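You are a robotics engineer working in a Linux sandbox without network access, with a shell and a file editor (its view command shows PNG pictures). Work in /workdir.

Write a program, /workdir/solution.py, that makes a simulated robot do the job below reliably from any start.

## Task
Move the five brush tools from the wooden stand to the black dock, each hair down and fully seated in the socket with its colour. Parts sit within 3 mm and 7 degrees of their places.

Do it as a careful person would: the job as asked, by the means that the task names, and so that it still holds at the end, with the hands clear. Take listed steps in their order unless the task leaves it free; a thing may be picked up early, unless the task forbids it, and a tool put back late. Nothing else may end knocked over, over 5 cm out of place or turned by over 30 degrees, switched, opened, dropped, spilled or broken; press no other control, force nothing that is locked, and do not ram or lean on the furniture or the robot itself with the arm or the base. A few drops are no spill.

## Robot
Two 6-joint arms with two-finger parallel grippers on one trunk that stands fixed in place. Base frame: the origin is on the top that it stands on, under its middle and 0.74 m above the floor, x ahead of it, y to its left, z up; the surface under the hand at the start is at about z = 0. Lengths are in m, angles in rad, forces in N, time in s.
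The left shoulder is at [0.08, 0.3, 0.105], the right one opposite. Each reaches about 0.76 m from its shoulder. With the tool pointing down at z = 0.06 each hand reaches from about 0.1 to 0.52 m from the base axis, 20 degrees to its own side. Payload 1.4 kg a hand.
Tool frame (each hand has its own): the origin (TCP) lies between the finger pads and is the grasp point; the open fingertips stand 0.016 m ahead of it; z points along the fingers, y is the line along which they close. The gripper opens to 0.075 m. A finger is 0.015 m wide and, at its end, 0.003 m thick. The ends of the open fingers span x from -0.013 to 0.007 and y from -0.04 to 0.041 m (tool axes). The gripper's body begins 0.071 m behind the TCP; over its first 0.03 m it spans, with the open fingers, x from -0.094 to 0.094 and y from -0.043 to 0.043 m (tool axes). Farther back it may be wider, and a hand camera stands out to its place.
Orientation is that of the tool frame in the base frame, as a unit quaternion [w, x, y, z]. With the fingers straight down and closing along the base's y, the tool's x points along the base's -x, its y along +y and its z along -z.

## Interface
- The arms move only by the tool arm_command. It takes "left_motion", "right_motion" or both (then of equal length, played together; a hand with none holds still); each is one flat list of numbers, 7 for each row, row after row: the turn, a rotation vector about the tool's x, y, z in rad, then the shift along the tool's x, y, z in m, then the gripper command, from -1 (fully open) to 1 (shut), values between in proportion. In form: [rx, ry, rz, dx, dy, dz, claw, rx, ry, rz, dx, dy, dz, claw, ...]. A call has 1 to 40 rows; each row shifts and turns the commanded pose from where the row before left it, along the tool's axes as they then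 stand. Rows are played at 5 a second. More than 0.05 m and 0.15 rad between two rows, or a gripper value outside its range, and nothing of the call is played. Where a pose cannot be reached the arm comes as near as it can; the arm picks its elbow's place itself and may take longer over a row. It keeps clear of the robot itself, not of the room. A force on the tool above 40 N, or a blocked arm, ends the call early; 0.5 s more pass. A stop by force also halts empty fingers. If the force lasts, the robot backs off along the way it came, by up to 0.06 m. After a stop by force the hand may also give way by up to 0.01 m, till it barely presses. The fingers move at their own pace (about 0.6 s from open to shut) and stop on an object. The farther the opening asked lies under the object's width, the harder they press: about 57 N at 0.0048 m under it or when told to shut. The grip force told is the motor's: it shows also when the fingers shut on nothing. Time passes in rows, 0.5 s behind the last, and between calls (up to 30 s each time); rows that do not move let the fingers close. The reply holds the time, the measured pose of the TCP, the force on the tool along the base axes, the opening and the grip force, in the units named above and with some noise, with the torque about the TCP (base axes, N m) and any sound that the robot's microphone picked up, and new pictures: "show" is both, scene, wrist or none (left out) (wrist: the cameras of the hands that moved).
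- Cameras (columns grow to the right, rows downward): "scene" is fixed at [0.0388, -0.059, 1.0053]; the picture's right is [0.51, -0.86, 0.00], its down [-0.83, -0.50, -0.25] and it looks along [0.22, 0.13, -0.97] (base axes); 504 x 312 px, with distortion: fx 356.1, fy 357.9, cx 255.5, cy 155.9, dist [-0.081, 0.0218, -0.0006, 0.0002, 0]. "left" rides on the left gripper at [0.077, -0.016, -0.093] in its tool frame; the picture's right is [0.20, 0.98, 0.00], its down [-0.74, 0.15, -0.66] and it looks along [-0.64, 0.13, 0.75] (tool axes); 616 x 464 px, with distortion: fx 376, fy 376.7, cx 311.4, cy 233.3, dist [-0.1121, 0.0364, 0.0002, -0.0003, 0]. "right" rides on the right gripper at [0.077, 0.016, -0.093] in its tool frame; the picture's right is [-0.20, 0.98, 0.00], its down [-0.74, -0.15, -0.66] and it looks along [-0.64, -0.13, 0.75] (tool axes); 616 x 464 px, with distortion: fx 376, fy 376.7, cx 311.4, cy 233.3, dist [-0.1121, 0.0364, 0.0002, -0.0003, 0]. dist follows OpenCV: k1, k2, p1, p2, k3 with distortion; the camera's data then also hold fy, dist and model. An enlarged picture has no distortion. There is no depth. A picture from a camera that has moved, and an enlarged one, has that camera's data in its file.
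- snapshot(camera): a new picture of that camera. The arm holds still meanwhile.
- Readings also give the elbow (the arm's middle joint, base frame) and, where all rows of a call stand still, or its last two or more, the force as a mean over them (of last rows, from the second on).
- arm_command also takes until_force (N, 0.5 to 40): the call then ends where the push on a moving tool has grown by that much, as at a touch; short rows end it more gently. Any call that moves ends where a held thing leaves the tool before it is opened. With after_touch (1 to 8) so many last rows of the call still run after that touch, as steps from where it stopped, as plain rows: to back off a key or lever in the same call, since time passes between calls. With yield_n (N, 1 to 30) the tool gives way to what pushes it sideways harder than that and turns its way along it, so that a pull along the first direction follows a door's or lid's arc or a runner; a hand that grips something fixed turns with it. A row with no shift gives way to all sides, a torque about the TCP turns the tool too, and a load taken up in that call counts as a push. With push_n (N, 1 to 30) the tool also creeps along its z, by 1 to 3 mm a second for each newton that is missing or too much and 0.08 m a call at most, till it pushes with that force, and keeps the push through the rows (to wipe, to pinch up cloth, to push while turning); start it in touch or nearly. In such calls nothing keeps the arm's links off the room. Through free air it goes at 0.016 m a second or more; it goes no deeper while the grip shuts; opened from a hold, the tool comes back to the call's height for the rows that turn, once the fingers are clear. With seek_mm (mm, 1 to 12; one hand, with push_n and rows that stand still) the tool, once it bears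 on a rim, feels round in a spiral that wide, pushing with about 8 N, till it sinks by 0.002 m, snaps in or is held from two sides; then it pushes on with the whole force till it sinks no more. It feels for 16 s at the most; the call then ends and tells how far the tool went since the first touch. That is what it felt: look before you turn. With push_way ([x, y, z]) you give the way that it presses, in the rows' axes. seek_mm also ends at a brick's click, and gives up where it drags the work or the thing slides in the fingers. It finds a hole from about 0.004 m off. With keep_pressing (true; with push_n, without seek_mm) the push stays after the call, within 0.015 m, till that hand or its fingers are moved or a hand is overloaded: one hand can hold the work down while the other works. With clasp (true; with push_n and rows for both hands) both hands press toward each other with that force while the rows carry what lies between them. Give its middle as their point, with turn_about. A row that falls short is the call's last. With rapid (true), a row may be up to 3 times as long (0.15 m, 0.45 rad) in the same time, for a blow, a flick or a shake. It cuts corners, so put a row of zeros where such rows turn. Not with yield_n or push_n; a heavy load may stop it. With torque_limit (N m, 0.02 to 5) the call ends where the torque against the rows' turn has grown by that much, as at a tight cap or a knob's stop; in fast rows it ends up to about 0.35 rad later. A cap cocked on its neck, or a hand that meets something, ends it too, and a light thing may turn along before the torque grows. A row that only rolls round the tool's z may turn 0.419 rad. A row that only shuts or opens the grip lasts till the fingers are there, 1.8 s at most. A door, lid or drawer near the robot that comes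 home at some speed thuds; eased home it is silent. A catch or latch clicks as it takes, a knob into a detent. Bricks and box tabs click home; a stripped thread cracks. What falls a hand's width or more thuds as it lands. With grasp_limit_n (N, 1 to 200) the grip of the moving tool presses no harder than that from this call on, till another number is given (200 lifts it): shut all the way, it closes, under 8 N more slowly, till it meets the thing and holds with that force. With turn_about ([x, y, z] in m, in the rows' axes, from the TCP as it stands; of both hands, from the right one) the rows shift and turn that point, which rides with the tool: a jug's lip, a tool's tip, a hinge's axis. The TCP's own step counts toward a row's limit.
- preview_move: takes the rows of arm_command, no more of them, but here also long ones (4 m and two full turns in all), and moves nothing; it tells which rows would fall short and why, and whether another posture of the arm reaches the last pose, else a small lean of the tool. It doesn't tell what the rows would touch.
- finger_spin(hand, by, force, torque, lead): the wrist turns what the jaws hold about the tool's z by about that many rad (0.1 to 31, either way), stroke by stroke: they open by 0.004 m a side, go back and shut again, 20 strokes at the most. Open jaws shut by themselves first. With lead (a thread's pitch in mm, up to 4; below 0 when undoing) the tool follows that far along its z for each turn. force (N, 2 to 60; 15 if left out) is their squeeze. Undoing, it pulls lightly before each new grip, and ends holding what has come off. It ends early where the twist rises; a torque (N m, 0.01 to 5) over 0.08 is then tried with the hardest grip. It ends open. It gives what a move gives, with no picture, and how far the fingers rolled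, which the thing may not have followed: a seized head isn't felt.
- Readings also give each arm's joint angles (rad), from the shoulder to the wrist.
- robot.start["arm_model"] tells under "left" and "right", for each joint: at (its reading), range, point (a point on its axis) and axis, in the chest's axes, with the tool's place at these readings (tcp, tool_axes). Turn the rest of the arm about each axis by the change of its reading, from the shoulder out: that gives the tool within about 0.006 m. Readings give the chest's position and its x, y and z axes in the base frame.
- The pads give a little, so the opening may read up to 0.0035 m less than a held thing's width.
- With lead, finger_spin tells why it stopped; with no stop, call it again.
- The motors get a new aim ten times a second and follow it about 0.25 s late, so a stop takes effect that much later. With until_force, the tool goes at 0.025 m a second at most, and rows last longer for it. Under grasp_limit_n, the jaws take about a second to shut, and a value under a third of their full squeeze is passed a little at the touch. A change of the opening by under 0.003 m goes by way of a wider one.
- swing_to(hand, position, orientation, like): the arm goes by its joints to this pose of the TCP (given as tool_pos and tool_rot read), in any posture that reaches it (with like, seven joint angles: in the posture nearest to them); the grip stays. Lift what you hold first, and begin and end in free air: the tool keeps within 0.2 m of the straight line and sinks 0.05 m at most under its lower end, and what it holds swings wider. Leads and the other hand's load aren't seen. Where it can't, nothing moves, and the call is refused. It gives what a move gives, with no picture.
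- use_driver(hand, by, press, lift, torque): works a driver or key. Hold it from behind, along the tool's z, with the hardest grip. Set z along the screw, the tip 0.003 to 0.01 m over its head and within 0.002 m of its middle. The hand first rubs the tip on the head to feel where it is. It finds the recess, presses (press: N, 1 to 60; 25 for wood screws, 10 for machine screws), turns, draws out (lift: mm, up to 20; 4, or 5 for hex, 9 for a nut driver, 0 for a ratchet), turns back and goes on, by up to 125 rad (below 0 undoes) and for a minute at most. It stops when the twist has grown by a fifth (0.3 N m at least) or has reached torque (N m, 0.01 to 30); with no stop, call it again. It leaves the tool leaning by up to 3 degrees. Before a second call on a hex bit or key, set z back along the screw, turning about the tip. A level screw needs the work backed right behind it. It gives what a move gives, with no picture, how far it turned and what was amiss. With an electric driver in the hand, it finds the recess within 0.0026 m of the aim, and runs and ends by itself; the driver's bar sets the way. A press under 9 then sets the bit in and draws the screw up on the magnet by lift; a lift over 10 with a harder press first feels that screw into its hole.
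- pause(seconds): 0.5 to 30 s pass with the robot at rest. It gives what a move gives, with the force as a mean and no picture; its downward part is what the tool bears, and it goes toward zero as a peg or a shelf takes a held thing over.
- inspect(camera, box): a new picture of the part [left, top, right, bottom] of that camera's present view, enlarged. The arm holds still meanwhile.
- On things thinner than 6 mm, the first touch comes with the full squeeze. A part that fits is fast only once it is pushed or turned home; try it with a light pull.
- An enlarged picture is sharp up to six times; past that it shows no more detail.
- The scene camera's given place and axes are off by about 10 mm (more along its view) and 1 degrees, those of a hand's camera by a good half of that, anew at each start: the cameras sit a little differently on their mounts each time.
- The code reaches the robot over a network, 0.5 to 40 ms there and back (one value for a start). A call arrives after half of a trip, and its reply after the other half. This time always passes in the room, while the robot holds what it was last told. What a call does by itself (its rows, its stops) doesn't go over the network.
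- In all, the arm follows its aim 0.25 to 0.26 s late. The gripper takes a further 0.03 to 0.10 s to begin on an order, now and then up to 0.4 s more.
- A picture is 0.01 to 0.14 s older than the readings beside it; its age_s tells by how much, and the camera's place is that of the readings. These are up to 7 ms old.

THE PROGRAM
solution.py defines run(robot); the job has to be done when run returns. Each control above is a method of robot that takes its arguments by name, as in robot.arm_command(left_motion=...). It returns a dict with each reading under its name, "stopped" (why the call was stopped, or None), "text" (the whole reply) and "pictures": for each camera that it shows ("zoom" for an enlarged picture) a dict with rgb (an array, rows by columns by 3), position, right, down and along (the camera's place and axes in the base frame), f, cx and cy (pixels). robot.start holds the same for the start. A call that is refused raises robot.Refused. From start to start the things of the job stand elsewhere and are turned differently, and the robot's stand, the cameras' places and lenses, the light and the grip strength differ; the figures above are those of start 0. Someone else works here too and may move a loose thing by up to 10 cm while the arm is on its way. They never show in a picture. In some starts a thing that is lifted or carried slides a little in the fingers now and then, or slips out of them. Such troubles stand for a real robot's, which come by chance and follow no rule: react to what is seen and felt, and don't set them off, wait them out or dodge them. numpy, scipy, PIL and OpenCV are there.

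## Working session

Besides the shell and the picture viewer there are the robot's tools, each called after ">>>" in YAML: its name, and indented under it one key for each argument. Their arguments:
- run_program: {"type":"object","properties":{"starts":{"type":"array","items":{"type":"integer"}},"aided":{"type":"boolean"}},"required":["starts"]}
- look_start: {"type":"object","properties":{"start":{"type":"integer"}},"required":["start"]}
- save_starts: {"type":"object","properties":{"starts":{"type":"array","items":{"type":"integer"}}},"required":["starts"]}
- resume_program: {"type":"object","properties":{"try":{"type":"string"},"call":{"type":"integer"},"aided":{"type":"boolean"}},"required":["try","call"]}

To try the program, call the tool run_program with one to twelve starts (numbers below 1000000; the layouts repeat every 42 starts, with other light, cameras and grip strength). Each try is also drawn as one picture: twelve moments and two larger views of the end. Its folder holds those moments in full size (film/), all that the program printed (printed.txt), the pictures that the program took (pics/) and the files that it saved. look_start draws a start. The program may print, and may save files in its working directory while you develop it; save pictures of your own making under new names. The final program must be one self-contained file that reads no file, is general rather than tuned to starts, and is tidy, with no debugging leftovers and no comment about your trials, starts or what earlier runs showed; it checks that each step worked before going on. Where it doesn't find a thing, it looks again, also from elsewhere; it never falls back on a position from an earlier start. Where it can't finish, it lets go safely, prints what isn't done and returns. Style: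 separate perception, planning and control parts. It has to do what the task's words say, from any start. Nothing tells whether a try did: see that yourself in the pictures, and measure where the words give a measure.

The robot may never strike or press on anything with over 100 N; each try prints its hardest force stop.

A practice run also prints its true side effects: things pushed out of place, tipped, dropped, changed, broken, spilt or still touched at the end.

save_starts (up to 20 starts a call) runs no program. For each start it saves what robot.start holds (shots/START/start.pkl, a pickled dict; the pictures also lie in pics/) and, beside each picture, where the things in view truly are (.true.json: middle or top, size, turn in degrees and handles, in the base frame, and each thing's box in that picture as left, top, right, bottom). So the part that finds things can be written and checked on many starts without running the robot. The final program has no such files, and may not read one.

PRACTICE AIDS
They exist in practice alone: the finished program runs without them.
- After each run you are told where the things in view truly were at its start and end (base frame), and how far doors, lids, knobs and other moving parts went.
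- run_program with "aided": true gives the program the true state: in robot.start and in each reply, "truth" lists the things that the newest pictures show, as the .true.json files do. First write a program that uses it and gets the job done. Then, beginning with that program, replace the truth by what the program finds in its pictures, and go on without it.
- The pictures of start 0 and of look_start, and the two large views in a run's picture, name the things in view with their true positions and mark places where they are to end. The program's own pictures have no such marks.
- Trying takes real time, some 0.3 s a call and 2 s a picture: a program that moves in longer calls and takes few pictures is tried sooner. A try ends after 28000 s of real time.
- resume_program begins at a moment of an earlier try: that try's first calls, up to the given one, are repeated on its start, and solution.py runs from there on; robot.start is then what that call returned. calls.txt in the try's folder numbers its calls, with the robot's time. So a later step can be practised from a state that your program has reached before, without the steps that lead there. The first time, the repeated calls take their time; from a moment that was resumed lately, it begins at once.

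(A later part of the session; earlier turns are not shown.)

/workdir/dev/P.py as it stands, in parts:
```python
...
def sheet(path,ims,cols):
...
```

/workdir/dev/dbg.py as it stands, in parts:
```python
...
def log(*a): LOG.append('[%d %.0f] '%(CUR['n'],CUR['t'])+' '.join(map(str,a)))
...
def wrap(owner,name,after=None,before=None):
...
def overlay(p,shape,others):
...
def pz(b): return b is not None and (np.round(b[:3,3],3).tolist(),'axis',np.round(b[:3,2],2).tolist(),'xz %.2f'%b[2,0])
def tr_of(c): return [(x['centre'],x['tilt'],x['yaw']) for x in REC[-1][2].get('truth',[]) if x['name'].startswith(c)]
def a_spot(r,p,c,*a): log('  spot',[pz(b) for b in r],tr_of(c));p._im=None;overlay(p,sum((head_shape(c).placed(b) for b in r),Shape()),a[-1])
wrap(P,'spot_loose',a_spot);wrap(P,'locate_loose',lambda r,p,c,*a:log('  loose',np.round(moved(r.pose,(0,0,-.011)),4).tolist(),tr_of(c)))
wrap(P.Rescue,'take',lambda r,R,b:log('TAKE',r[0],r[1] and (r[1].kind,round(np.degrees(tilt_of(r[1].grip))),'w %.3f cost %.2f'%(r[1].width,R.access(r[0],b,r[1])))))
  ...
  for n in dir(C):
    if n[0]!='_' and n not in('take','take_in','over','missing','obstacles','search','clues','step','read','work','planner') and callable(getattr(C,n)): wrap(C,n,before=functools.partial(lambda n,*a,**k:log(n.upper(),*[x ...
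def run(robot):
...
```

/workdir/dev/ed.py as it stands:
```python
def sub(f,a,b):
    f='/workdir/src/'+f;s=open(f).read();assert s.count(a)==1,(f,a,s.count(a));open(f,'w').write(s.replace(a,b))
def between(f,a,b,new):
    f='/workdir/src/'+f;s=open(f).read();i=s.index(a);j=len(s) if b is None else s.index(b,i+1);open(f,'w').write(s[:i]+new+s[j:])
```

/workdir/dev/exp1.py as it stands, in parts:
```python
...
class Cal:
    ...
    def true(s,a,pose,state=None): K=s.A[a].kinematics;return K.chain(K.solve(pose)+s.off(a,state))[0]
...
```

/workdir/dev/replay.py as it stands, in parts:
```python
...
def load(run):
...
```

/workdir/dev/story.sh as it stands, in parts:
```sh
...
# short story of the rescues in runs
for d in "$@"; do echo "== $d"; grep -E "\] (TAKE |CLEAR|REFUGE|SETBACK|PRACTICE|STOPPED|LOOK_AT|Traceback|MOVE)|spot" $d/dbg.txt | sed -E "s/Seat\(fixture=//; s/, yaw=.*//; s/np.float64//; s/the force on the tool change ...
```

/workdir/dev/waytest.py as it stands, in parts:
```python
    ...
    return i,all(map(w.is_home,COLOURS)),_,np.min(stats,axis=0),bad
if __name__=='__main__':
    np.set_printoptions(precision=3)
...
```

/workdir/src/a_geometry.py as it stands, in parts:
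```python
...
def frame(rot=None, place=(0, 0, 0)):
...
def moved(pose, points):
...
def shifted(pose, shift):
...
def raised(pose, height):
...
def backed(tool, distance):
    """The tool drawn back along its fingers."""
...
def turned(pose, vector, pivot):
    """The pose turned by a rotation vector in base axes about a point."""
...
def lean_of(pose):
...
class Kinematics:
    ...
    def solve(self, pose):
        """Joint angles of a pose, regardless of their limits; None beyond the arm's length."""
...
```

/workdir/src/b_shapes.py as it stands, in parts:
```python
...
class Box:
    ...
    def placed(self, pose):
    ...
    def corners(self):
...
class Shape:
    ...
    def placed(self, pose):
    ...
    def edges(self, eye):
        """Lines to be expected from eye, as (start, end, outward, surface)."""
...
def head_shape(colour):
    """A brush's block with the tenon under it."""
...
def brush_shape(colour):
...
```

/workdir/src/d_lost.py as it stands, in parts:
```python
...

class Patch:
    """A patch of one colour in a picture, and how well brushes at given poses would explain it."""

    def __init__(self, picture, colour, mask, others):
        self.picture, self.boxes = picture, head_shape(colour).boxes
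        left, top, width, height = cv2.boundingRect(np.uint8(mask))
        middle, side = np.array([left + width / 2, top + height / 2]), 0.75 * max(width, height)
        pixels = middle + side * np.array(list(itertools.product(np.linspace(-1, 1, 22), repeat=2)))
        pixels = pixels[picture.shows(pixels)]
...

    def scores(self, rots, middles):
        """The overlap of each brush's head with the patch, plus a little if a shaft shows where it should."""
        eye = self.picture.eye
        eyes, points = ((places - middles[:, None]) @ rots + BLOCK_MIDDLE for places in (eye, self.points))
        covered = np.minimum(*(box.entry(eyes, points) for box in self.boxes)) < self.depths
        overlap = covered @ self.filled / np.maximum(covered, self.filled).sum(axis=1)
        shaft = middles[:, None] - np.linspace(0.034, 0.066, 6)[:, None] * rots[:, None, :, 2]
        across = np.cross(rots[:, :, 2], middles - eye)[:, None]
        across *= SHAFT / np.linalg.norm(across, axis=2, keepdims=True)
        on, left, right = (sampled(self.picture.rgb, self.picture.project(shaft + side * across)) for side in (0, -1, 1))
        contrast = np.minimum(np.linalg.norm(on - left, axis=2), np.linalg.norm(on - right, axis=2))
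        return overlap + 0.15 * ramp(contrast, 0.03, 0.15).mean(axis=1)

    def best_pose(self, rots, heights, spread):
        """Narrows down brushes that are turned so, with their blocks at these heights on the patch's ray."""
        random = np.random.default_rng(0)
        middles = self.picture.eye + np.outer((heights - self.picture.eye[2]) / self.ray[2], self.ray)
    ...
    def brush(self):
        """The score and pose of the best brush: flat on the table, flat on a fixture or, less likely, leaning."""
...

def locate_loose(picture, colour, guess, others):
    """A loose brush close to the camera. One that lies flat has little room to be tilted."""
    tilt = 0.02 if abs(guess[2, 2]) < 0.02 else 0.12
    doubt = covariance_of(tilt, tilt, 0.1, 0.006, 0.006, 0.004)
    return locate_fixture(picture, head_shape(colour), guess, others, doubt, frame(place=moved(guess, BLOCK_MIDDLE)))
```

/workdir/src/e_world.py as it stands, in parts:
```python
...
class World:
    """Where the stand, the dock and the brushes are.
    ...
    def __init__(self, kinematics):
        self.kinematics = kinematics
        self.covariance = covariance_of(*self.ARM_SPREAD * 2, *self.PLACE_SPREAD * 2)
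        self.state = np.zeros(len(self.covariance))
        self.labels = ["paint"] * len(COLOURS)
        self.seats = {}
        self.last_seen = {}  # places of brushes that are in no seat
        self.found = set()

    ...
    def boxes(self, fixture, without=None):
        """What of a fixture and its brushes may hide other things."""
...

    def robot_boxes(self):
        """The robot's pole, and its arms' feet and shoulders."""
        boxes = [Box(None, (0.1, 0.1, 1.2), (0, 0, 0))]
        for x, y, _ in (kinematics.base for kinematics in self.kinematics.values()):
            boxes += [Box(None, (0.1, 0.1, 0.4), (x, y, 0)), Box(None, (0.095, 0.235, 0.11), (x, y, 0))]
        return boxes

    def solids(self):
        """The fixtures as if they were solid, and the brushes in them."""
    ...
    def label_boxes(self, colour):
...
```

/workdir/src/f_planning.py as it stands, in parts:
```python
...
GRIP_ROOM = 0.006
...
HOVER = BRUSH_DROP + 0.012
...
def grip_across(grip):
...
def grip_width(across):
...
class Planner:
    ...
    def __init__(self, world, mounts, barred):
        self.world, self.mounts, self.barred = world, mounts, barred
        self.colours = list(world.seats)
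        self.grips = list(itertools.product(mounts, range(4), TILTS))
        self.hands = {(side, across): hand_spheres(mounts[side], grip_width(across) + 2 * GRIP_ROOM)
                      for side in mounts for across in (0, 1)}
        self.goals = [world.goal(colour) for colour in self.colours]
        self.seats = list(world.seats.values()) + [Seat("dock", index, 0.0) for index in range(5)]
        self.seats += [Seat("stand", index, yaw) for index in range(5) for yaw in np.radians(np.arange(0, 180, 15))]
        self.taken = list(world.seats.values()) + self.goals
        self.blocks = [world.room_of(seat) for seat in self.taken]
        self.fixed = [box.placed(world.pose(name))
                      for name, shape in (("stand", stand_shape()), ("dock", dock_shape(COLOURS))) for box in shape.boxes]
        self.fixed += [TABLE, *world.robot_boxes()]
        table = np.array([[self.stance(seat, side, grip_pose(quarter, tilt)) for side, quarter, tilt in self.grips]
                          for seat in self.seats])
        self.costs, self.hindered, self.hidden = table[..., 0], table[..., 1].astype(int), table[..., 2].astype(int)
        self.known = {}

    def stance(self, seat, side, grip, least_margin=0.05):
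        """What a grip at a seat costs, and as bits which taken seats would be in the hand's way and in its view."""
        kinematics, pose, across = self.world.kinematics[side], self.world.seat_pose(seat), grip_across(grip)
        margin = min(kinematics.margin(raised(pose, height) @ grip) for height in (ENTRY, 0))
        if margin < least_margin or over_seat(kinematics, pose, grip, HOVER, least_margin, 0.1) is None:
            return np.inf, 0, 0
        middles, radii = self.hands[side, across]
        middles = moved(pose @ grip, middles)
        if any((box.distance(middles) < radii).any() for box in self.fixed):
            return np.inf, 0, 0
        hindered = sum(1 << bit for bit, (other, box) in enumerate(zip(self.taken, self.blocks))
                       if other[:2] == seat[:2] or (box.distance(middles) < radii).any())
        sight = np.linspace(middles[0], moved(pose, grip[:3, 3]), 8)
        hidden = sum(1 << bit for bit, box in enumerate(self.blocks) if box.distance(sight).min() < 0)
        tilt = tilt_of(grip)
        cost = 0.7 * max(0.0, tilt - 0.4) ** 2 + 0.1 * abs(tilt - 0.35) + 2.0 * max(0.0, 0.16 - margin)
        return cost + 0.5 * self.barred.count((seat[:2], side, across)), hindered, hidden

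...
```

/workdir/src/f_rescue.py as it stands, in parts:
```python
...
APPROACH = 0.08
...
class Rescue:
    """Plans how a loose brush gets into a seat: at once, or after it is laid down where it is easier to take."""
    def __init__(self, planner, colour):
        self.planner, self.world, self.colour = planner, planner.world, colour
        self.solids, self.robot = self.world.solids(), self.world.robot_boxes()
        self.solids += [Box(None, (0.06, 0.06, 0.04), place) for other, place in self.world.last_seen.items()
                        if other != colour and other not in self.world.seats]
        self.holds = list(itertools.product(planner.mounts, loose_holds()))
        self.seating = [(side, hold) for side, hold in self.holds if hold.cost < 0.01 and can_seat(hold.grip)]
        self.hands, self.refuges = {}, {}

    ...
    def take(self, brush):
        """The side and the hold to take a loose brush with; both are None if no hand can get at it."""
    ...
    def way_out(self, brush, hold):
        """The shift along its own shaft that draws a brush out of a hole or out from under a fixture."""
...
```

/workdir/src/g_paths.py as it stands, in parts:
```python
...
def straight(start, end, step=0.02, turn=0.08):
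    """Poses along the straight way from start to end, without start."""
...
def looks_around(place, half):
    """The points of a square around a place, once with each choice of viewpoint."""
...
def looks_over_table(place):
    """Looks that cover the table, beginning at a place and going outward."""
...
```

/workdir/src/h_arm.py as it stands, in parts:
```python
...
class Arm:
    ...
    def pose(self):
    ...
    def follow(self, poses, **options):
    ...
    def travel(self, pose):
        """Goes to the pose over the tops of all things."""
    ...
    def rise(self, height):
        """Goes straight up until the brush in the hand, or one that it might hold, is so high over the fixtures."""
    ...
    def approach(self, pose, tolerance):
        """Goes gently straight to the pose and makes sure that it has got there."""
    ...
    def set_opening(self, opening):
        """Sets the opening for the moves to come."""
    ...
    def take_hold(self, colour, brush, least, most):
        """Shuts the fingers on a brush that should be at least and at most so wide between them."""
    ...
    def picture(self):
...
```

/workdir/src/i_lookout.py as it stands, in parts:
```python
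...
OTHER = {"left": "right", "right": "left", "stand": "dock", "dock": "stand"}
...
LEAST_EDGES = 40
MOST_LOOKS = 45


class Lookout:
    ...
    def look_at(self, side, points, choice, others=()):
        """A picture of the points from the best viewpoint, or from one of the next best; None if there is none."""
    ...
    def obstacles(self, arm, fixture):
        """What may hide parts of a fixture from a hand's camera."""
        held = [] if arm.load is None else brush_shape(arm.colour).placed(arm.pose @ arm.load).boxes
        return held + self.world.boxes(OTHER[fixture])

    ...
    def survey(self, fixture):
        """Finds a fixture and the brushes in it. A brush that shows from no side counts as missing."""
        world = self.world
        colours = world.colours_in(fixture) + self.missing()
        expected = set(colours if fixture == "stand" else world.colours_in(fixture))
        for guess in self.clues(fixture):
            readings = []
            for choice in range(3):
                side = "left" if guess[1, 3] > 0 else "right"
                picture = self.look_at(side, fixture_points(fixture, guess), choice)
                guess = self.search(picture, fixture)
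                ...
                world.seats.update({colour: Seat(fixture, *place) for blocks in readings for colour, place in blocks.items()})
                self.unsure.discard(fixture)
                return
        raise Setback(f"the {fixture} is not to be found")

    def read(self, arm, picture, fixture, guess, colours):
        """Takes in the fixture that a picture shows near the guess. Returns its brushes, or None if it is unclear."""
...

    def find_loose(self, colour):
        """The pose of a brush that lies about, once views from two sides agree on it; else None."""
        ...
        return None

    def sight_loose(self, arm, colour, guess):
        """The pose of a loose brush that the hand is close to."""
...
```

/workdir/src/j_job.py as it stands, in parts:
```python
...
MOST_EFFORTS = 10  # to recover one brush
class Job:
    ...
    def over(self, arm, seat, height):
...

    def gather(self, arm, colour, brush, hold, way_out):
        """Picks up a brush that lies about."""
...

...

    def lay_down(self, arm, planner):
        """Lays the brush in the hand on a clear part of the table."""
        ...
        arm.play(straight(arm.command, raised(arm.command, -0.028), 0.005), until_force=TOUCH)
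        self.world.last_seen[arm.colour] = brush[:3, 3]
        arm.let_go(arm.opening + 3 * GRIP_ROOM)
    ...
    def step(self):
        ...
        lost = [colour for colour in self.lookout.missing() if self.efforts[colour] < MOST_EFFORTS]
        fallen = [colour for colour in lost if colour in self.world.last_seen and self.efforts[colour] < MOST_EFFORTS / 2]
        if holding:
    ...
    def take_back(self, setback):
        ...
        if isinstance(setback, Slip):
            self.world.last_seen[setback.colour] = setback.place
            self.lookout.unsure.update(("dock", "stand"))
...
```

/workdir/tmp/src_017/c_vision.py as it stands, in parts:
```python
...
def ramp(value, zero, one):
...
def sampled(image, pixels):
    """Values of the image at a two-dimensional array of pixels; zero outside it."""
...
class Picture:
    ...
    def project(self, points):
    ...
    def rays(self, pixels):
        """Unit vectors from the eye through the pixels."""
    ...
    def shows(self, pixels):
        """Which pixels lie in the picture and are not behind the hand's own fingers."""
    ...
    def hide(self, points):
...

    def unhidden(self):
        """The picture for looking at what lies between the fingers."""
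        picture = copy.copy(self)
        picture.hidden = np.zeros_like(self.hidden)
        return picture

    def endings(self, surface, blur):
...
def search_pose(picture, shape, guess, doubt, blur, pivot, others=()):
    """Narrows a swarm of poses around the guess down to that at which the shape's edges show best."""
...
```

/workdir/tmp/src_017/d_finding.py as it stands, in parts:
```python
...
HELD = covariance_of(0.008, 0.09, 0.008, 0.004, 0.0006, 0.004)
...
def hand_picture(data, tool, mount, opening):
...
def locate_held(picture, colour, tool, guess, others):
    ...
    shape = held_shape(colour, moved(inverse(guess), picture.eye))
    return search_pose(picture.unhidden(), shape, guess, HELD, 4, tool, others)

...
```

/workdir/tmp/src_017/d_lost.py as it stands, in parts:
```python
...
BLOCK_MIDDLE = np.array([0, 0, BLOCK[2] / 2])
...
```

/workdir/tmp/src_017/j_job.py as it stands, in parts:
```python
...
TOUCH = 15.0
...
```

```bash
cd /workdir/dev; cp -r ../src ../tmp/src_025; python - <<'E'
from ed import *
between('d_lost.py','class Patch:','def locate_loose(','''HEAD_MIDDLE = np.array([0, 0, 0.014])


class Patch:
    """A patch of one colour in a picture, which may be the head of a brush."""

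    def __init__(self, picture, colour, mask, others):
        self.picture, self.boxes, self.others = picture, head_shape(colour).boxes, others
        left, top, width, height = cv2.boundingRect(np.uint8(mask))
        middle, side = np.array([left + width / 2, top + height / 2]), 0.75 * max(width, height)
        pixels = middle + side * np.array(list(itertools.product(np.linspace(-1, 1, 22), repeat=2)))
        pixels = pixels[picture.shows(pixels)]
        self.rays, self.filled = picture.rays(pixels), sampled(np.float32(mask), pixels[None])[0]
        self.ray = picture.rays(np.argwhere(mask).mean(axis=0)[None, ::-1])[0]
        self.depths = np.min([box.entry(picture.eye, picture.eye + self.rays) for box in others], axis=0)

    def at_height(self, heights):
        return self.picture.eye + np.multiply.outer((heights - self.picture.eye[2]) / self.ray[2], self.ray)

    def miss(self, point):
        """How far the patch's ray passes from a point."""
        return np.linalg.norm(np.cross(point - self.picture.eye, self.ray))

    def head_entry(self, rots, middles, points):
        eyes, points = ((places - middles[:, None]) @ rots + HEAD_MIDDLE for places in (self.picture.eye, points))
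        return np.minimum(*(box.entry(eyes, points) for box in self.boxes))

    def thin_parts(self, rots, middles):
        """How clearly the shaft and the knob of each brush stand out where they are not hidden."""
        eye = self.picture.eye
        heights = np.r_[np.linspace(-0.05, -0.018, 6), 0.037, 0.039] - HEAD_MIDDLE[2]
        points = middles[:, None] + heights[:, None] * rots[:, None, :, 2]
        across = np.cross(rots[:, :, 2], middles - eye)[:, None]
        across *= SHAFT * np.where(heights > 0, 0.7, 1)[:, None] / np.linalg.norm(across, axis=2, keepdims=True) @ np.ones((1, 1))
        return None

    def scores(self, rots, middles):
        """How well brushes that are turned so and have their heads about there explain the patch."""
        eye = self.picture.eye
        covered = self.head_entry(rots, middles, eye + self.rays) < self.depths
        shifts = np.average(self.rays, 0, self.filled) - covered @ self.rays / np.maximum(covered.sum(axis=1, keepdims=True), 1)
        shifts = np.clip(shifts * np.linalg.norm(middles - eye, axis=1, keepdims=True), -0.008, 0.008)
        covered = self.head_entry(rots, middles + shifts, eye + self.rays) < self.depths
        overlap = covered @ self.filled / np.maximum(covered, self.filled).sum(axis=1)
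        return overlap + THIN * self.thin_parts(rots, middles + shifts) - (shifts ** 2).sum(axis=1) / 0.03 ** 2


THIN = 0.2


def crossing(patches):
    """The point that lies nearest to the rays of all patches."""
    across = [np.eye(3) - np.outer(patch.ray, patch.ray) for patch in patches]
    return np.linalg.solve(sum(across), sum(part @ patch.picture.eye for part, patch in zip(across, patches)))


def fit_brush(patches):
    """The score and the pose of the brush that best explains patches seen from one side or from several."""
    random, rots = np.random.default_rng(0), Rotation.random(1500, 0).as_matrix()
    middles = patches[0].at_height(np.linspace(0.014, 0.13, len(rots))) if len(patches) == 1 else np.tile(crossing(patches), (len(rots), 1))
    for share in (1.0, 0.7, 0.5, 0.3, 0.15, 0):
        scores = np.mean([patch.scores(rots, middles) for patch in patches], axis=0)
        scores -= 10 * np.maximum(0, (BRUSH_DROP + HEAD_MIDDLE[2]) * rots[:, 2, 2] - middles[:, 2] - 0.005)
        if not share:
            rot, middle = rots[scores.argmax()], middles[scores.argmax()]
            return scores.max(), frame(rot, middle - rot @ HEAD_MIDDLE)
        best = np.argsort(-scores)[:round(50 * share)].repeat(round(9 / share))
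        steps = random.normal(size=(len(best), 6)) * (0.15, 0.15, 0.15, 0.003, 0.003, 0.003) * share
        rots, middles = Rotation.from_rotvec(steps[:, :3]).as_matrix() @ rots[best], middles[best] + steps[:, 3:]


def patches_in(picture, colour, labels, others):
    """The patches of a colour that have about the size of a brush's head. Labels are boxes to pass over."""
    passed = picture.unhidden()
    for box in labels:
        passed.hide(box.corners())
    mask = np.uint8((picture.maps[colour] > 0.5) & (picture.hidden == 0) & (passed.hidden == 0))
    count, patches, stats, middles = cv2.connectedComponentsWithStats(cv2.morphologyEx(mask, cv2.MORPH_OPEN, np.ones((3, 3))))
    distances = (picture.eye[2] - BLOCK[1] / 2) / np.maximum(1e-3, -picture.rays(middles)[:, 2])
    sizes = np.sqrt(stats[:, cv2.CC_STAT_AREA]) * distances / picture.focal[0]
    return [Patch(picture, colour, patches == index, others) for index in range(1, count)
            if distances[index] < 0.7 and 0.022 < sizes[index] < 0.12]


''')
between('d_lost.py','''        across = np.cross(rots[:, :, 2], middles - eye)[:, None]''','''    def scores(''','''        across = np.cross(rots[:, :, 2], middles - eye)[:, None]
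        across = across / np.linalg.norm(across, axis=2, keepdims=True) * np.where(heights > 0, KNOB * 1.3, SHAFT)[:, None]
        on, left, right = (sampled(self.picture.rgb, self.picture.project(points + side * across)) for side in (0, -1, 1))
        contrast = np.minimum(np.linalg.norm(on - left, axis=2), np.linalg.norm(on - right, axis=2))
        entry = np.min([self.head_entry(rots, middles, points), *(box.entry(eye, points) for box in self.others)], axis=0)
        shown = self.picture.shows(self.picture.project(points)) & (entry > 1)
        return np.where(shown, ramp(contrast, 0.03, 0.15), 0.35).mean(axis=1)

''')
E
cat > loosetest.py <<'E'
from P import *
import P
from multiprocessing import Pool
def cases():
    C=[]
    for f in sorted(glob.glob('/workdir/runs/0[12][65]*/drops.pkl')):
        O=pickle.load(open(f,'rb'));G={}
        for o in O: G.setdefault(o['colour'],[]).append(o)
        for c,L in G.items():
            tr=[o['truth'][0] for o in L if o['truth']]
            if not tr or tr[-1]['tilt']==0: continue
            L=[o for o in L if not o['truth'] or np.linalg.norm(np.subtract(o['truth'][0]['centre'],tr[-1]['centre']))<0.003]
            C.append((f.split('/')[3],c,tr[-1],L))
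    return C
C=cases()
def setup(o,c):
    w=World({});w.state=o['state'];w.seats=o['seats'];w.labels=list(COLOURS);w.found={'stand','dock'}
    return hand_picture(o['data'],o['tool'],o['mount'],o['op']),w,w.boxes('stand')+w.boxes('dock')
def crop(p,c,pose,txt,at=None):
    im=(p.rgb[:,:,::-1]**0.8*255).astype(np.uint8).copy()
    if pose is not None:
        for s_,e_,*_ in head_shape(c).placed(pose).edges(p.eye): cv2.line(im,*[tuple(np.int32(p.project(x))) for x in(s_,e_)],(255,0,255),1)
        cv2.line(im,*[tuple(np.int32(p.project(moved(pose,(0,0,z))))) for z in(-.012,-.0635)],(0,255,255),1)
    u,v=np.clip(np.int32(p.project(pose[:3,3] if at is None else at)),80,p.size-80);im=im[v-80:v+80,u-80:u+80].copy();cv2.putText(im,txt,(2,14),0,.45,(0,0,255),1);return im
def one(k):
    run,c,tr,L=C[k];cen=np.array(tr['centre']);true=[];false=[];t0=time.time();n=0
    for o in L:
        p,w,oth=setup(o,c);ps=patches_in(p,c,w.label_boxes(c),oth);n+=len(ps);S=[(fit_brush([q]),q) for q in ps]
        near=[x for x in S if x[1].miss(cen)<0.04];best=max(near,key=lambda x:x[0][0]) if near else None
        if best: true.append(best)
        false+=[x for x in S if x is not best]
    out=dict(k=k,c=c,tr=tr,single=[x[0][0] for x in true],false=[x[0][0] for x in false],dt=(time.time()-t0)/max(n,1),views=len(L),joint=None)
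    if len(true)>1:
        ps=[x[1] for x in true[-3:]];sc,pose=fit_brush(ps);out['joint']=(sc,np.linalg.norm(moved(pose,(0,0,-.011))-cen)*1e3,np.degrees(lean_of(pose))-tr['tilt'],len(ps))
        ims=[crop(q.picture,c,pose,'%d %.2f t%d'%(k,sc,tr['tilt'])) for q in ps]
    else: ims=[crop(setup(o,c)[0],c,None,'%d none'%k,cen) for o in L[-3:]]
    cv2.imwrite('/workdir/tmp/L%02d.png'%k,np.hstack(ims+[0*ims[0]]*(3-len(ims))))
    return out
if __name__=='__main__':
    R=Pool(2).map(one,[int(a) for a in sys.argv[1:]] or range(len(C)),1);pickle.dump(R,open('/workdir/tmp/loose.pkl','wb'))
    for r in R:
        j=r['joint']
        if j is None or j[1]>7 or abs(j[2])>8 or r['tr']['tilt']!=90 or j[0]<0.95: print(r['k'],r['c'][0],'t%d z%d'%(r['tr']['tilt'],r['tr']['centre'][2]*1e3),r['views'],np.round(r['single'],2),j and np.round(j,2))
    J=np.array([r['joint'] for r in R if r['joint']]);print(len(R),len(J),'score',np.percentile(J[:,0],[0,10,50]),'dist',np.percentile(J[:,1],[50,90]),'tilt',np.percentile(abs(J[:,2]),[50,90]))
    F=np.sort([f for r in R for f in r['false']])[::-1];print('false',len(F),F[:25],'single',np.percentile([s for r in R for s in r['single']],[0,5,10,25,50]),'dt',np.mean([r['dt'] for r in R]))
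E
export OMP_NUM_THREADS=1 OPENBLAS_NUM_THREADS=1; time python loosetest.py
```

```text
1 b t90 z14 3 [1.16 1.17 1.17] [ 1.15  9.2  -7.32  3.  ]
4 w t90 z100 3 [1.1  1.13 1.03] [ 1.05  7.29 -2.16  3.  ]
5 y t90 z14 3 [1.03 1.11 1.13] [ 1.1  12.57  2.02  3.  ]
7 g t90 z14 3 [1.15 1.05 1.06] [1.07 8.52 0.98 3.  ]
8 w t90 z18 3 [1.07 1.07 1.07] [1.01 8.5  3.09 3.  ]
9 b t90 z14 3 [1.02 1.   1.14] [ 1.02 10.86 -2.07  3.  ]
10 y t90 z14 3 [] None
11 r t90 z22 3 [1.09] None
12 w t91 z19 3 [1.09 1.06 1.08] [1.01 9.96 2.56 3.  ]
13 b t90 z14 3 [] None
14 g t90 z18 3 [1.12 1.09 1.1 ] [ 1.09  8.77 -0.2   3.  ]
15 g t9 z51 3 [1.07 1.03 0.93] [  0.87  38.58 146.83   3.  ]
16 w t90 z14 3 [] None
17 y t49 z91 3 [1.08 1.06 1.1 ] [ 1.03  9.43 13.48  3.  ]
18 r t56 z92 3 [1.08 1.1  1.07] [ 1.07 10.66  3.87  3.  ]
19 b t90 z18 3 [1.09] None
20 y t90 z14 3 [] None
21 w t90 z14 3 [1.11 1.05] [  1.05   5.37 -25.04   2.  ]
22 r t90 z18 3 [] None
23 g t90 z18 3 [1.16 1.11 1.09] [1.12 8.06 0.06 3.  ]
24 b t90 z14 3 [] None
25 y t90 z14 3 [1.16 1.18 1.09] [ 1.11  7.98 -0.5   3.  ]
26 r t90 z14 3 [1.09] None
27 g t157 z48 3 [1.03 1.07 1.04] [ 1.03  3.71 -1.27  3.  ]
28 w t90 z14 3 [] None
29 b t90 z18 3 [] None
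30 y t70 z103 4 [1.08 1.14 1.16 1.09] [ 1.09 12.21  2.68  3.  ]
31 y t157 z48 4 [1.07 1.02 1.12] [ 1.06 18.89 10.79  3.  ]
33 w t56 z92 4 [1.07 1.16 1.11 1.09] [ 1.07 10.2  -2.54  3.  ]
35 b t48 z88 4 [0.98 1.01 0.78 0.94] [ 0.8  35.74 64.14  3.  ]
36 y t90 z14 4 [1.18 1.17 1.17 1.18] [ 1.16  9.83 -1.14  3.  ]
37 g t54 z88 4 [1.11 1.08 1.1  1.17] [1.07 7.41 7.97 3.  ]
40 g t58 z94 4 [1.13 1.16 1.16 1.16] [ 1.12 10.53  4.12  3.  ]
41 w t90 z14 4 [1.13 1.15 1.16] [1.12 8.11 2.18 3.  ]
42 r t157 z48 4 [1.13 1.14 1.09 1.12] [ 1.11  1.36 -3.09  3.  ]
43 w t85 z84 4 [1.09 1.17 1.14 1.09] [ 1.08 10.31  1.08  3.  ]
44 y t132 z145 4 [1.   1.07 1.1  1.03] [ 1.07 10.79  4.36  3.  ]
45 y t157 z48 4 [0.98 1.12 1.03] [ 1.03 11.83 -2.55  3.  ]
46 w t90 z18 4 [1.05 1.04 1.08] [ 0.99 17.17 19.66  3.  ]
47 b t90 z18 1 [] None
48 y t90 z18 4 [1.17 1.16 1.16 1.18] [ 1.15 10.91  1.85  3.  ]
49 g t52 z91 4 [1.02 1.1  1.07 1.14] [1.08 3.45 3.83 3.  ]
51 r t90 z18 4 [1.09 1.07 1.11 1.04] [ 1.07 11.97  4.81  3.  ]
52 b t90 z14 4 [1.05 1.15 1.16 1.16] [1.13 8.74 5.61 3.  ]
54 g t90 z18 4 [1.15 1.14 1.12 1.12] [1.12 7.97 0.34 3.  ]
55 b t90 z18 4 [1.11 1.13 1.12] [1.11 7.91 0.89 3.  ]
57 r t90 z14 4 [1.09 1.12 1.09 1.11] [ 1.07  4.87 11.31  3.  ]
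58 46 score [0.8  1.02 1.08] dist [ 8.3  12.39] tilt [ 2.62 12.4 ]
false 191 [1.14 1.09 1.08 1.08 1.08 1.07 1.07 1.06 1.06 1.05 1.05 1.04 1.03 1.03 1.03 1.03 1.03 1.03 1.03 1.03 1.03 1.02 1.02 1.01 1.01] single [0.78 1.   1.03 1.07 1.11] dt 0.7907643591449491
real	3m17.072s
user	6m13.901s
sys	0m10.667s
```

```bash
cd /workdir/dev; cat > lsheet.py <<'E'
from P import *
sheet('/workdir/tmp/a.jpg',[cv2.imread('/workdir/tmp/L%02d.png'%int(k)) for k in sys.argv[1:]],3)
E
python lsheet.py 10 11 13 15 16 17 19 20 21 22 24 26 28 29 31 35 46 57 5 1 36
```

```text
(no output)
```

View /workdir/tmp/a.jpg

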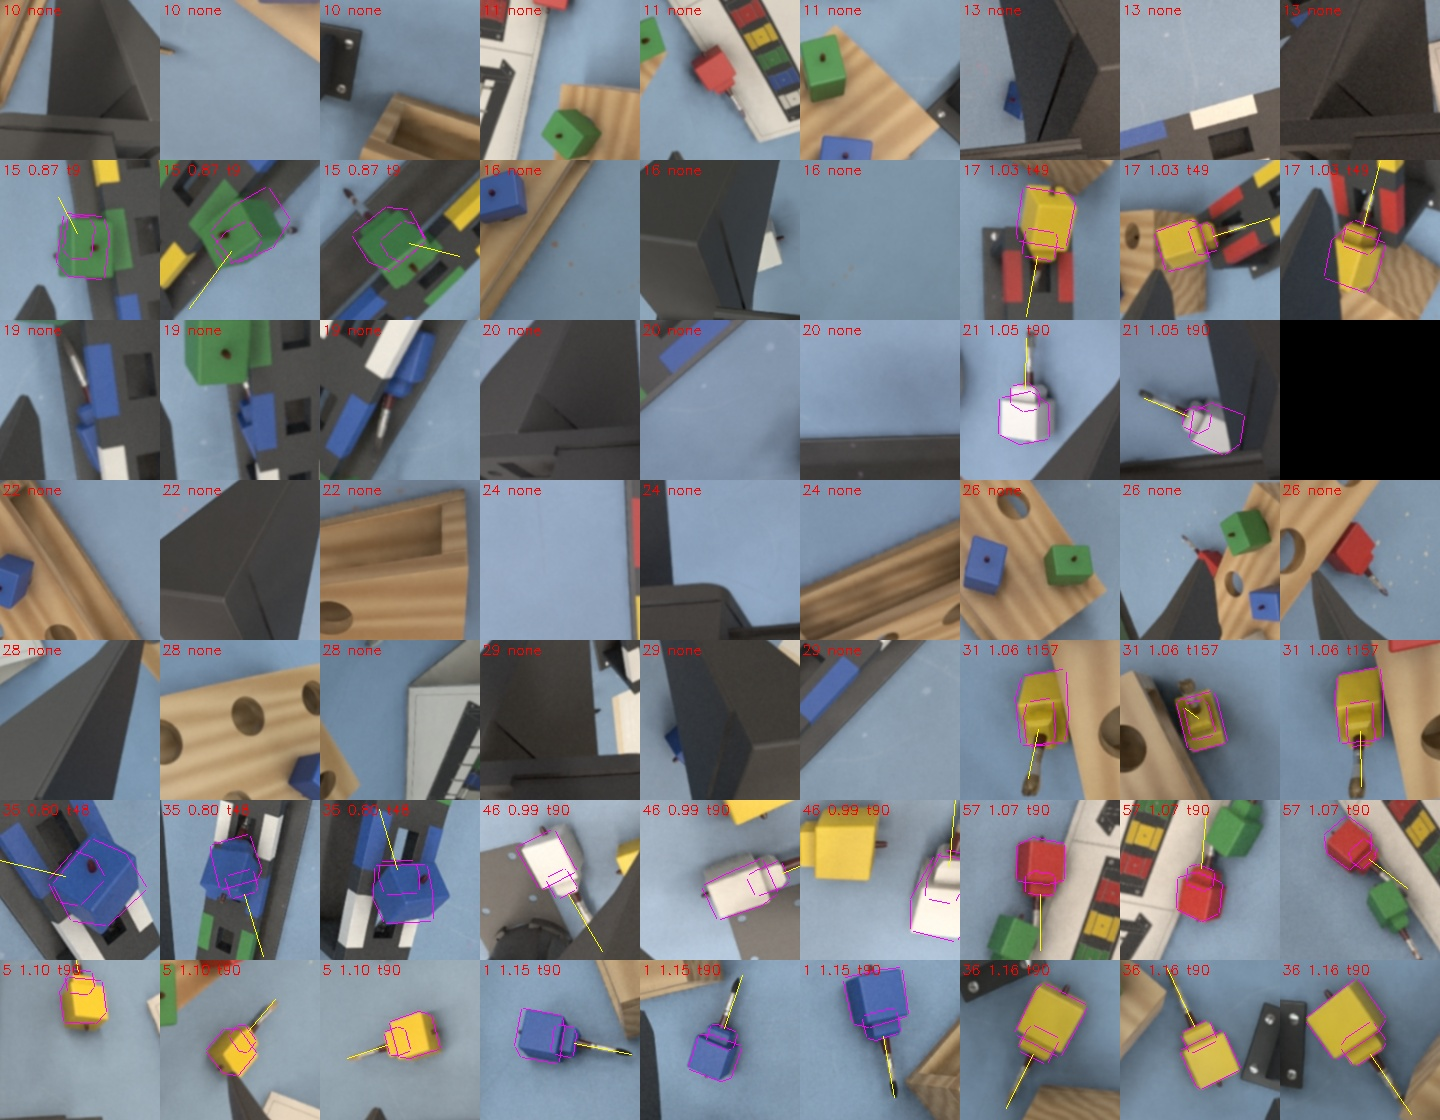

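```bash
cd /workdir/dev; python - <<'E'
from ed import *
between('d_lost.py','def patches_in(','def locate_loose(','''def patches_in(picture, colour, labels, others):
    """The patches of a colour that have about the size of a brush's head. Labels are boxes to pass over."""
    _, parts = cv2.connectedComponents(opened(picture.maps[colour] > 0.5))
    picture = picture.copy()
    for box in labels:
        picture.hide(box.corners())
    parts *= opened((parts > 0) & (picture.hidden == 0))
    patches = []
    for index in np.flatnonzero(np.bincount(parts.ravel())[1:] > 150) + 1:
        patch = Patch(picture, colour, parts == index, others)
        distance = (picture.eye[2] - BLOCK[1] / 2) / max(1e-3, -patch.ray[2])
        if distance < 0.7 and 0.022 < math.sqrt((parts == index).sum()) * distance / picture.focal[0] < 0.12:
            patches.append(patch)
    return patches


''')
sub('d_lost.py','def patches_in(','''def opened(mask):
    """The mask without its specks and slivers."""
    return cv2.morphologyEx(np.uint8(mask), cv2.MORPH_OPEN, np.ones((3, 3)))


def patches_in(''')
sub('c_vision.py','''    def unhidden(self):
        """The picture for looking at what lies between the fingers."""
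        picture = copy.copy(self)
        picture.hidden = np.zeros_like(self.hidden)
        return picture
''','''    def copy(self):
        picture = copy.copy(self)
        picture.hidden = self.hidden.copy()
        return picture
''')
sub('d_finding.py','''    return search_pose(picture.unhidden(), shape, guess, HELD, 4, tool, others)''','''    picture = picture.copy()
    picture.hidden[:] = 0
    return search_pose(picture, shape, guess, HELD, 4, tool, others)''')
sub('d_lost.py','''        if not share:''','''        scores += 0.04 * (ramp(np.abs(rots[:, 2, 2]), 0.2, 0.03) - 1)
        if not share:''')
s=open('loosetest.py').read()
s=s.replace("        false+=[x for x in S if x is not best]","""        false+=[x for x in S if x is not best]
    for i,x in enumerate(false):
        if x[0][0]>0.98: cv2.imwrite('/workdir/tmp/F%.3f_%d.png'%(x[0][0],k),crop(x[1].picture,c,x[0][1],'%d %s %.2f'%(k,c[0],x[0][0])))
    FJ=[]
    for n_ in(2,3):
      for g in itertools.combinations([x[1] for x in false if x[0][0]>0.85],n_):
        if len({id(q.picture) for q in g})==n_:
            X=crossing(g)
            if max(q.miss(X) for q in g)<0.01 and -0.01<X[2]<0.17: FJ.append((round(fit_brush(g)[0],2),n_,k,c[0],np.round(X,2).tolist()))""")
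s=s.replace("joint=None)","joint=None,FJ=FJ)").replace("    J=np.array(","    print(sorted([f for r in R for f in r['FJ']])[::-1][:12])\n    J=np.array(").replace("if j is None or j[1]>7 or abs(j[2])>8 or r['tr']['tilt']!=90 or j[0]<0.95:","if j and (j[1]>14 or abs(j[2])>8 or j[0]<1):")
open('loosetest.py','w').write(s)
E
export OMP_NUM_THREADS=1 OPENBLAS_NUM_THREADS=1; rm -f ../tmp/F*.png; time python loosetest.py; python -c "
from P import *
sheet('/workdir/tmp/a.jpg',[cv2.imread(f) for f in sorted(glob.glob('/workdir/tmp/F*.png'))[::-1][:27]],9)"
```

```text
12 w t91 z19 3 [1.08 1.06 1.09] [1.   8.57 1.01 3.  ]
17 y t49 z91 3 [1.04 1.02 1.09] [ 1.02 17.21 39.44  3.  ]
21 w t90 z14 3 [1.09 1.04] [ 1.04 17.87  0.22  2.  ]
27 g t157 z48 3 [0.98 1.03 0.99] [ 0.99  6.84 -1.3   3.  ]
30 y t70 z103 4 [1.02 1.11 1.12 1.1 ] [ 1.07 15.29 16.54  3.  ]
31 y t157 z48 4 [1.07 0.99 1.08] [ 1.02 19.11  9.83  3.  ]
35 b t48 z88 4 [1.04 1.01 0.99 1.01] [0.97 8.58 3.54 3.  ]
45 y t157 z48 4 [0.95 1.09 0.98] [ 0.99 10.96 -2.78  3.  ]
46 w t90 z18 4 [1.05 1.03 1.03] [0.98 8.86 1.35 3.  ]
51 r t90 z18 4 [1.02 1.04 1.07 1.04] [ 1.07 16.23  1.24  3.  ]
[(np.float64(0.95), 2, 6, 'r', [0.49, 0.03, 0.09]), (np.float64(0.92), 2, 36, 'y', [0.31, -0.13, 0.09]), (np.float64(0.84), 2, 30, 'y', [0.25, -0.2, 0.07]), (np.float64(0.82), 2, 36, 'y', [0.35, -0.13, 0.09]), (np.float64(0.82), 2, 19, 'b', [0.6, -0.21, 0.06]), (np.float64(0.77), 2, 57, 'r', [0.51, -0.06, 0.05]), (np.float64(0.76), 2, 10, 'y', [0.5, 0.01, 0.07]), (np.float64(0.74), 2, 57, 'r', [0.5, -0.07, 0.06]), (np.float64(0.74), 2, 0, 'y', [0.53, -0.1, 0.09]), (np.float64(0.73), 2, 3, 'g', [0.56, -0.13, 0.06]), (np.float64(0.73), 2, 0, 'y', [0.53, -0.1, 0.09]), (np.float64(0.72), 2, 57, 'r', [0.51, -0.07, 0.06])]
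58 46 score [0.97 1.   1.07] dist [ 8.56 13.76] tilt [1.74 4.5 ]
false 187 [1.12 1.07 1.06 1.05 1.04 1.03 1.03 1.03 1.03 1.02 1.02 1.02 1.02 1.01 1.01 1.01 1.01 1.01 1.   1.   0.99 0.99 0.99 0.99 0.99] single [0.75 0.99 1.01 1.05 1.09] dt 0.8855040542148856
real	3m41.510s
user	6m42.971s
sys	0m10.884s
```

View /workdir/tmp/a.jpg

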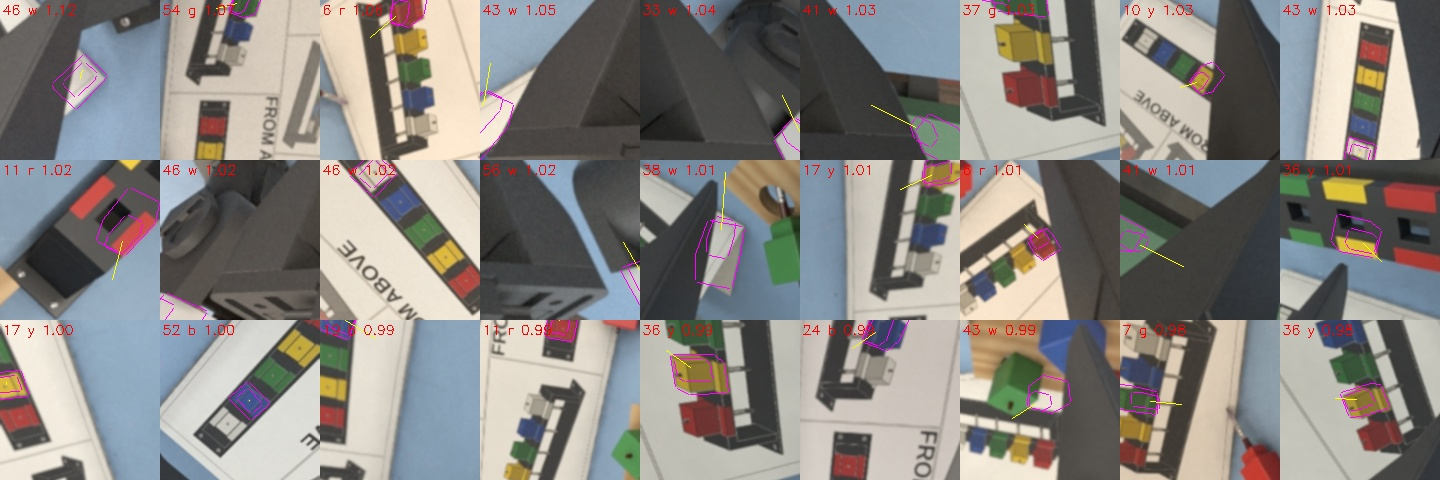

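```bash
cd /workdir/dev; python - <<'E'
from ed import *
between('d_lost.py','THIN = 0.2','def opened(','''def crossing(patches):
    """The point that lies nearest to the rays of all patches."""
    across = [np.eye(3) - np.outer(patch.ray, patch.ray) for patch in patches]
    return np.linalg.solve(sum(across), sum(part @ patch.picture.eye for part, patch in zip(across, patches)))


def may_be_one(patches):
    """Whether patches seen from different sides may show the same thing on or over the table."""
    if np.ptp([patch.ray for patch in patches], axis=0).max() < 0.15:
        return False
    point = crossing(patches)
    return -0.01 < point[2] < 0.17 and all(patch.miss(point) < 0.012 for patch in patches)


def oddness(rots, middles):
    """What speaks against poses of a brush: hair in the table, or a head on the table with the shaft not level."""
    sunk = (BRUSH_DROP + HEAD_MIDDLE[2]) * rots[:, 2, 2] - middles[:, 2] - 0.005
    return 10 * np.maximum(sunk, 0) + 0.04 * ramp(np.abs(rots[:, 2, 2]), 0.03, 0.2) * (middles[:, 2] < 0.035)


def laid_flat(brush):
    """The brush lying flat on the table if it nearly does, else as it is."""
    axis = np.abs(brush[2, :2]).argmax()
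    down, height, middle = brush[:3, axis] * np.sign(brush[2, axis]), BLOCK[axis] / 2, moved(brush, BLOCK_MIDDLE)
    if down[2] < 0.96 or abs(middle[2] - height) > 0.009:
        return brush
    return raised(turned(brush, Rotation.align_vectors([(0, 0, 1)], [down])[0].as_rotvec(), middle), height - middle[2])


def fit_brush(patches):
    """The score and the pose of the brush that best explains patches seen from one side or from several."""
    random, rots = np.random.default_rng(0), Rotation.random(1500, 0).as_matrix()
    middles = np.tile(crossing(patches), (1500, 1)) if patches[1:] else patches[0].at_height(np.linspace(0.014, 0.13, 1500))
    for share in (1.0, 0.7, 0.5, 0.3, 0.15, 0.1):
        scores = np.mean([patch.scores(rots, middles) for patch in patches], axis=0) - oddness(rots, middles)
        best = np.argsort(-scores)[:round(50 * share)].repeat(round(9 / share))
        pose = frame(rots[best[0]], middles[best[0]] - rots[best[0]] @ HEAD_MIDDLE)
        steps = random.normal(size=(len(best), 6)) * np.repeat((0.15, 0.003), 3) * share
        rots, middles = Rotation.from_rotvec(steps[:, :3]).as_matrix() @ rots[best], middles[best] + steps[:, 3:]
    return scores.max(), laid_flat(pose)


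''')
sub('d_lost.py','down, height, middle =','up, height, middle =');sub('d_lost.py','if down[2] < 0.96','if up[2] < 0.96');sub('d_lost.py','[down])','[up])')
sub('d_lost.py','THIN * self','0.2 * self')
sub('e_world.py',"        self.last_seen = {}  # places of brushes that are in no seat\n","        self.loose = {}  # the poses, as far as they are known, of brushes that lie about\n")
sub('e_world.py','''    def robot_boxes(self):''','''    def loose_boxes(self, without=None):
        return [box.placed(pose) for colour, pose in self.loose.items() if colour != without
                for box in brush_shape(colour).boxes]

    def robot_boxes(self):''')
sub('f_rescue.py','''        self.solids, self.robot = self.world.solids(), self.world.robot_boxes()
        self.solids += [Box(None, (0.06, 0.06, 0.04), place) for other, place in self.world.last_seen.items()
                        if other != colour and other not in self.world.seats]
''','''        self.solids, self.robot = self.world.solids() + self.world.loose_boxes(colour), self.world.robot_boxes()
''')
sub('f_planning.py','''        self.fixed += [TABLE, *world.robot_boxes()]
''','''        self.fixed += [TABLE, *world.robot_boxes()]
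        self.loose = world.loose_boxes()
''')
sub('f_planning.py','''        return cost + 0.5 * self.barred''','''        cost += 2.0 * any((box.distance(middles) < radii).any() for box in self.loose)
        return cost + 0.5 * self.barred''')
sub('i_lookout.py',"return held + self.world.boxes(OTHER[fixture])","return held + self.world.boxes(OTHER[fixture]) + self.world.loose_boxes()")
sub('i_lookout.py','''                self.unsure.discard(fixture)
''','''                world.loose = {colour: pose for colour, pose in world.loose.items() if colour not in world.seats}
                self.unsure.discard(fixture)
''')
between('i_lookout.py','    def find_loose(','    def sight_loose(','''    def patches(self, colour, points, choice):
        """Looks at the points, and gives the score, brush pose and patch of all that may be the brush, best first."""
        others = self.world.boxes("stand") + self.world.boxes("dock")
        picture = self.look_at("left" if points[:, 1].mean() > 0 else "right", points, choice, others)
        patches = [] if picture is None else patches_in(picture, colour, self.world.label_boxes(colour), others)
        return sorted(((*fit_brush([patch]), patch) for patch in patches), key=lambda option: -option[0])

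    def examine(self, colour, first, place):
        """The pose of the brush that a patch belongs to, told by looks from other sides; None if it is no brush."""
        patches, score, pose = [first], 0.0, None
        for look in looks_around(place, 0.04):
            patches += [patch for own, _, patch in self.patches(colour, *look) if own > 0.85 and may_be_one([*patches, patch])][:1]
            if len(patches) > 1:
                score, pose = fit_brush(patches)
            if len(patches) > 2 and score > SURE_LOOSE:
                break
        return pose if score > (SURE_LOOSE if len(patches) < 3 else LIKELY_LOOSE) else None

    def find_loose(self, colour):
        """Searches the table for a brush, beginning where it was last. Returns whether it was found."""
        start, examined = self.world.loose.get(colour, self.world.pose("stand"))[:3, 3], []
        for look in looks_over_table(start):
            for score, guess, patch in self.patches(colour, *look):
                place = moved(guess, HEAD_MIDDLE)
                if score > LIKELY_LOOSE and len(examined) < MOST_EXAMINED and all(patch.miss(old) > 0.025 for old in examined):
                    examined.append(place)
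                    pose = self.examine(colour, patch, place)
                    if pose is not None:
                        self.world.loose[colour] = pose
                        return True
        return False

''')
sub('i_lookout.py','MOST_LOOKS = 45\n','LIKELY_LOOSE = 0.94\nSURE_LOOSE = 1.02\nMOST_EXAMINED = 12\n')
between('j_job.py','    def gather(','    def lay_down(','''    def gather(self, arm, colour, hold, way_out):
        """Picks up a brush that lies about."""
        self.stance, brush = (colour, arm.side, hold.kind), self.world.loose[colour]
        arm.set_opening(hold.width + 2 * GRIP_ROOM)
        arm.travel(backed(brush @ hold.grip, APPROACH))
        for distance in (0.035, 0.0):
            brush = self.lookout.sight_loose(arm, colour, brush)
            arm.approach(backed(brush @ hold.grip, distance), 0.0015)
        arm.take_hold(colour, brush, SHAFT if hold.kind == "ferrule" else grip_width(grip_across(hold.grip)), hold.width)
        del self.world.loose[colour]
        arm.follow(straight(arm.pose, shifted(arm.pose, way_out)), until_force=TOUCH)
        arm.rise(HOVER)

    def recover(self, colour, planner):
        """Searches for a brush that is in no seat and picks it up, if a hand can get at it."""
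        rescue = Rescue(planner, colour)
        side, hold = rescue.take(self.world.loose[colour]) if self.lookout.find_loose(colour) else (None, None)
        self.efforts[colour] += 1 if hold else MOST_EFFORTS / 2
        if hold:
            self.checked = False
            self.gather(self.lookout.take(side), colour, hold, rescue.way_out(self.world.loose[colour], hold))

''')
sub('j_job.py',"self.world.last_seen[arm.colour] = brush[:3, 3]","self.world.loose[arm.colour] = brush")
sub('j_job.py',"colour in self.world.last_seen and","colour in self.world.loose and")
sub('j_job.py',"self.world.last_seen[setback.colour] = setback.place","self.world.loose[setback.colour] = frame(place=(*setback.place[:2], 0))")
s=open('dbg.py').read()
a=s.index("def a_spot");b=s.index("wrap(P,'locate_loose'")
s=s[:a]+"""def a_spot(r,ps):
    if r[0]>0.9 or len(ps)>1: log('  spot',len(ps),'%.2f'%r[0],pz(r[1]))
    if len(ps)>1: p=ps[-1].picture;p._im=None;overlay(p,head_shape(ps[0].boxes[0].surface).placed(r[1]),ps[0].others)
wrap(P,'fit_brush',a_spot);wrap(P.Lookout,'find_loose',lambda r,L,c:log('FOUND',r,r and pz(L.world.loose[c]),tr_of(c)));"""+s[b:]
s=s.replace("'take','take_in','over',","'patches','take','take_in','over',")
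open('dbg.py','w').write(s)
s=open('loosetest.py').read()
s=s.replace("np.degrees(lean_of(pose))-tr['tilt'],len(ps))","np.degrees(lean_of(pose))-tr['tilt'],len(ps),(moved(pose,(0,0,-.011))-cen)[2]*1e3,crossing(ps)[2]*1e3-cen[2]*1e3)").replace("j[0]<1):","j[0]<1 or abs(j[4])>2.5):").replace("for n_ in(2,3):","for n_ in():")
open('loosetest.py','w').write(s)
E
sed -i 's/|spot" /|spot|FOUND" /; s/\/spot\/{next}/\/ spot\/{next}/' story.sh
export OMP_NUM_THREADS=1 OPENBLAS_NUM_THREADS=1; time python loosetest.py
```

```text
4 w t90 z100 3 [1.1  1.13 1.03] [ 1.05  7.29 -2.16  3.    6.7   6.67]
8 w t90 z18 3 [1.08 1.09 1.05] [ 1.01  4.63  1.08  3.    4.27 -5.11]
9 b t90 z14 3 [1.03 1.01 1.14] [  1.01   8.05   0.61   3.    -7.75 -17.17]
12 w t91 z19 3 [1.09 1.06 1.08] [ 1.    3.1  -1.    3.   -1.    7.17]
17 y t49 z91 3 [1.08 1.06 1.1 ] [ 1.03  9.43 13.48  3.    3.57 11.51]
18 r t56 z92 3 [1.08 1.1  1.07] [ 1.07 10.66  3.87  3.    4.62 16.16]
21 w t90 z14 3 [1.1  1.02] [ 1.03 21.88  2.32  2.   19.46 20.03]
27 g t157 z48 3 [1.03 1.05 1.03] [  0.99   6.84  -1.3    3.    -3.18 -26.98]
30 y t70 z103 4 [1.08 1.14 1.16 1.09] [ 1.09 12.21  2.68  3.   12.01  9.99]
31 y t157 z48 4 [1.07 1.03 1.1 ] [  1.05  18.43   9.99   3.    12.87 -16.21]
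32 r t90 z17 4 [1.08 1.15 1.12 1.16] [ 1.12  8.61  2.26  3.    7.12 -3.31]
33 w t56 z92 4 [1.07 1.16 1.11 1.09] [ 1.07 10.2  -2.54  3.    9.62 16.47]
37 g t54 z88 4 [1.11 1.08 1.1  1.17] [ 1.07  7.41  7.97  3.    5.83 13.66]
40 g t58 z94 4 [1.13 1.16 1.16 1.16] [ 1.12 10.53  4.12  3.    7.7  14.42]
41 w t90 z14 4 [1.09 1.15 1.16] [ 1.1  10.75 -0.09  3.   10.3   4.72]
43 w t85 z84 4 [1.09 1.17 1.14 1.09] [ 1.08 10.31  1.08  3.    5.33 -4.27]
44 y t132 z145 4 [1.   1.07 1.1  1.03] [  1.07  10.79   4.36   3.     9.   -14.05]
45 y t157 z48 4 [0.98 1.09 1.  ] [  0.99  10.96  -2.78   3.    -3.92 -26.89]
46 w t90 z18 4 [1.04 1.04 1.05] [ 0.98  8.86  1.35  3.    6.17 11.63]
49 g t52 z91 4 [1.02 1.1  1.06 1.14] [1.08 2.87 5.06 3.   2.63 8.03]
50 w t90 z96 4 [1.1  1.16 0.85 1.17] [ 1.03  6.63 -5.96  3.    6.46 12.12]
51 r t90 z18 4 [1.05 1.08 1.06 1.  ] [ 1.07 14.52  0.    3.    0.   -4.16]
[]
58 46 score [0.98 1.   1.07] dist [ 6.5  10.87] tilt [0.35 4.71]
false 187 [1.14 1.12 1.08 1.07 1.06 1.06 1.05 1.05 1.04 1.03 1.03 1.03 1.03 1.03 1.03 1.03 1.03 1.02 1.02 1.02 1.02 1.02 1.01 1.01 1.01] single [0.85 1.02 1.04 1.07 1.1 ] dt 0.7496447097413953
real	3m6.554s
user	5m54.402s
sys	0m9.559s
```

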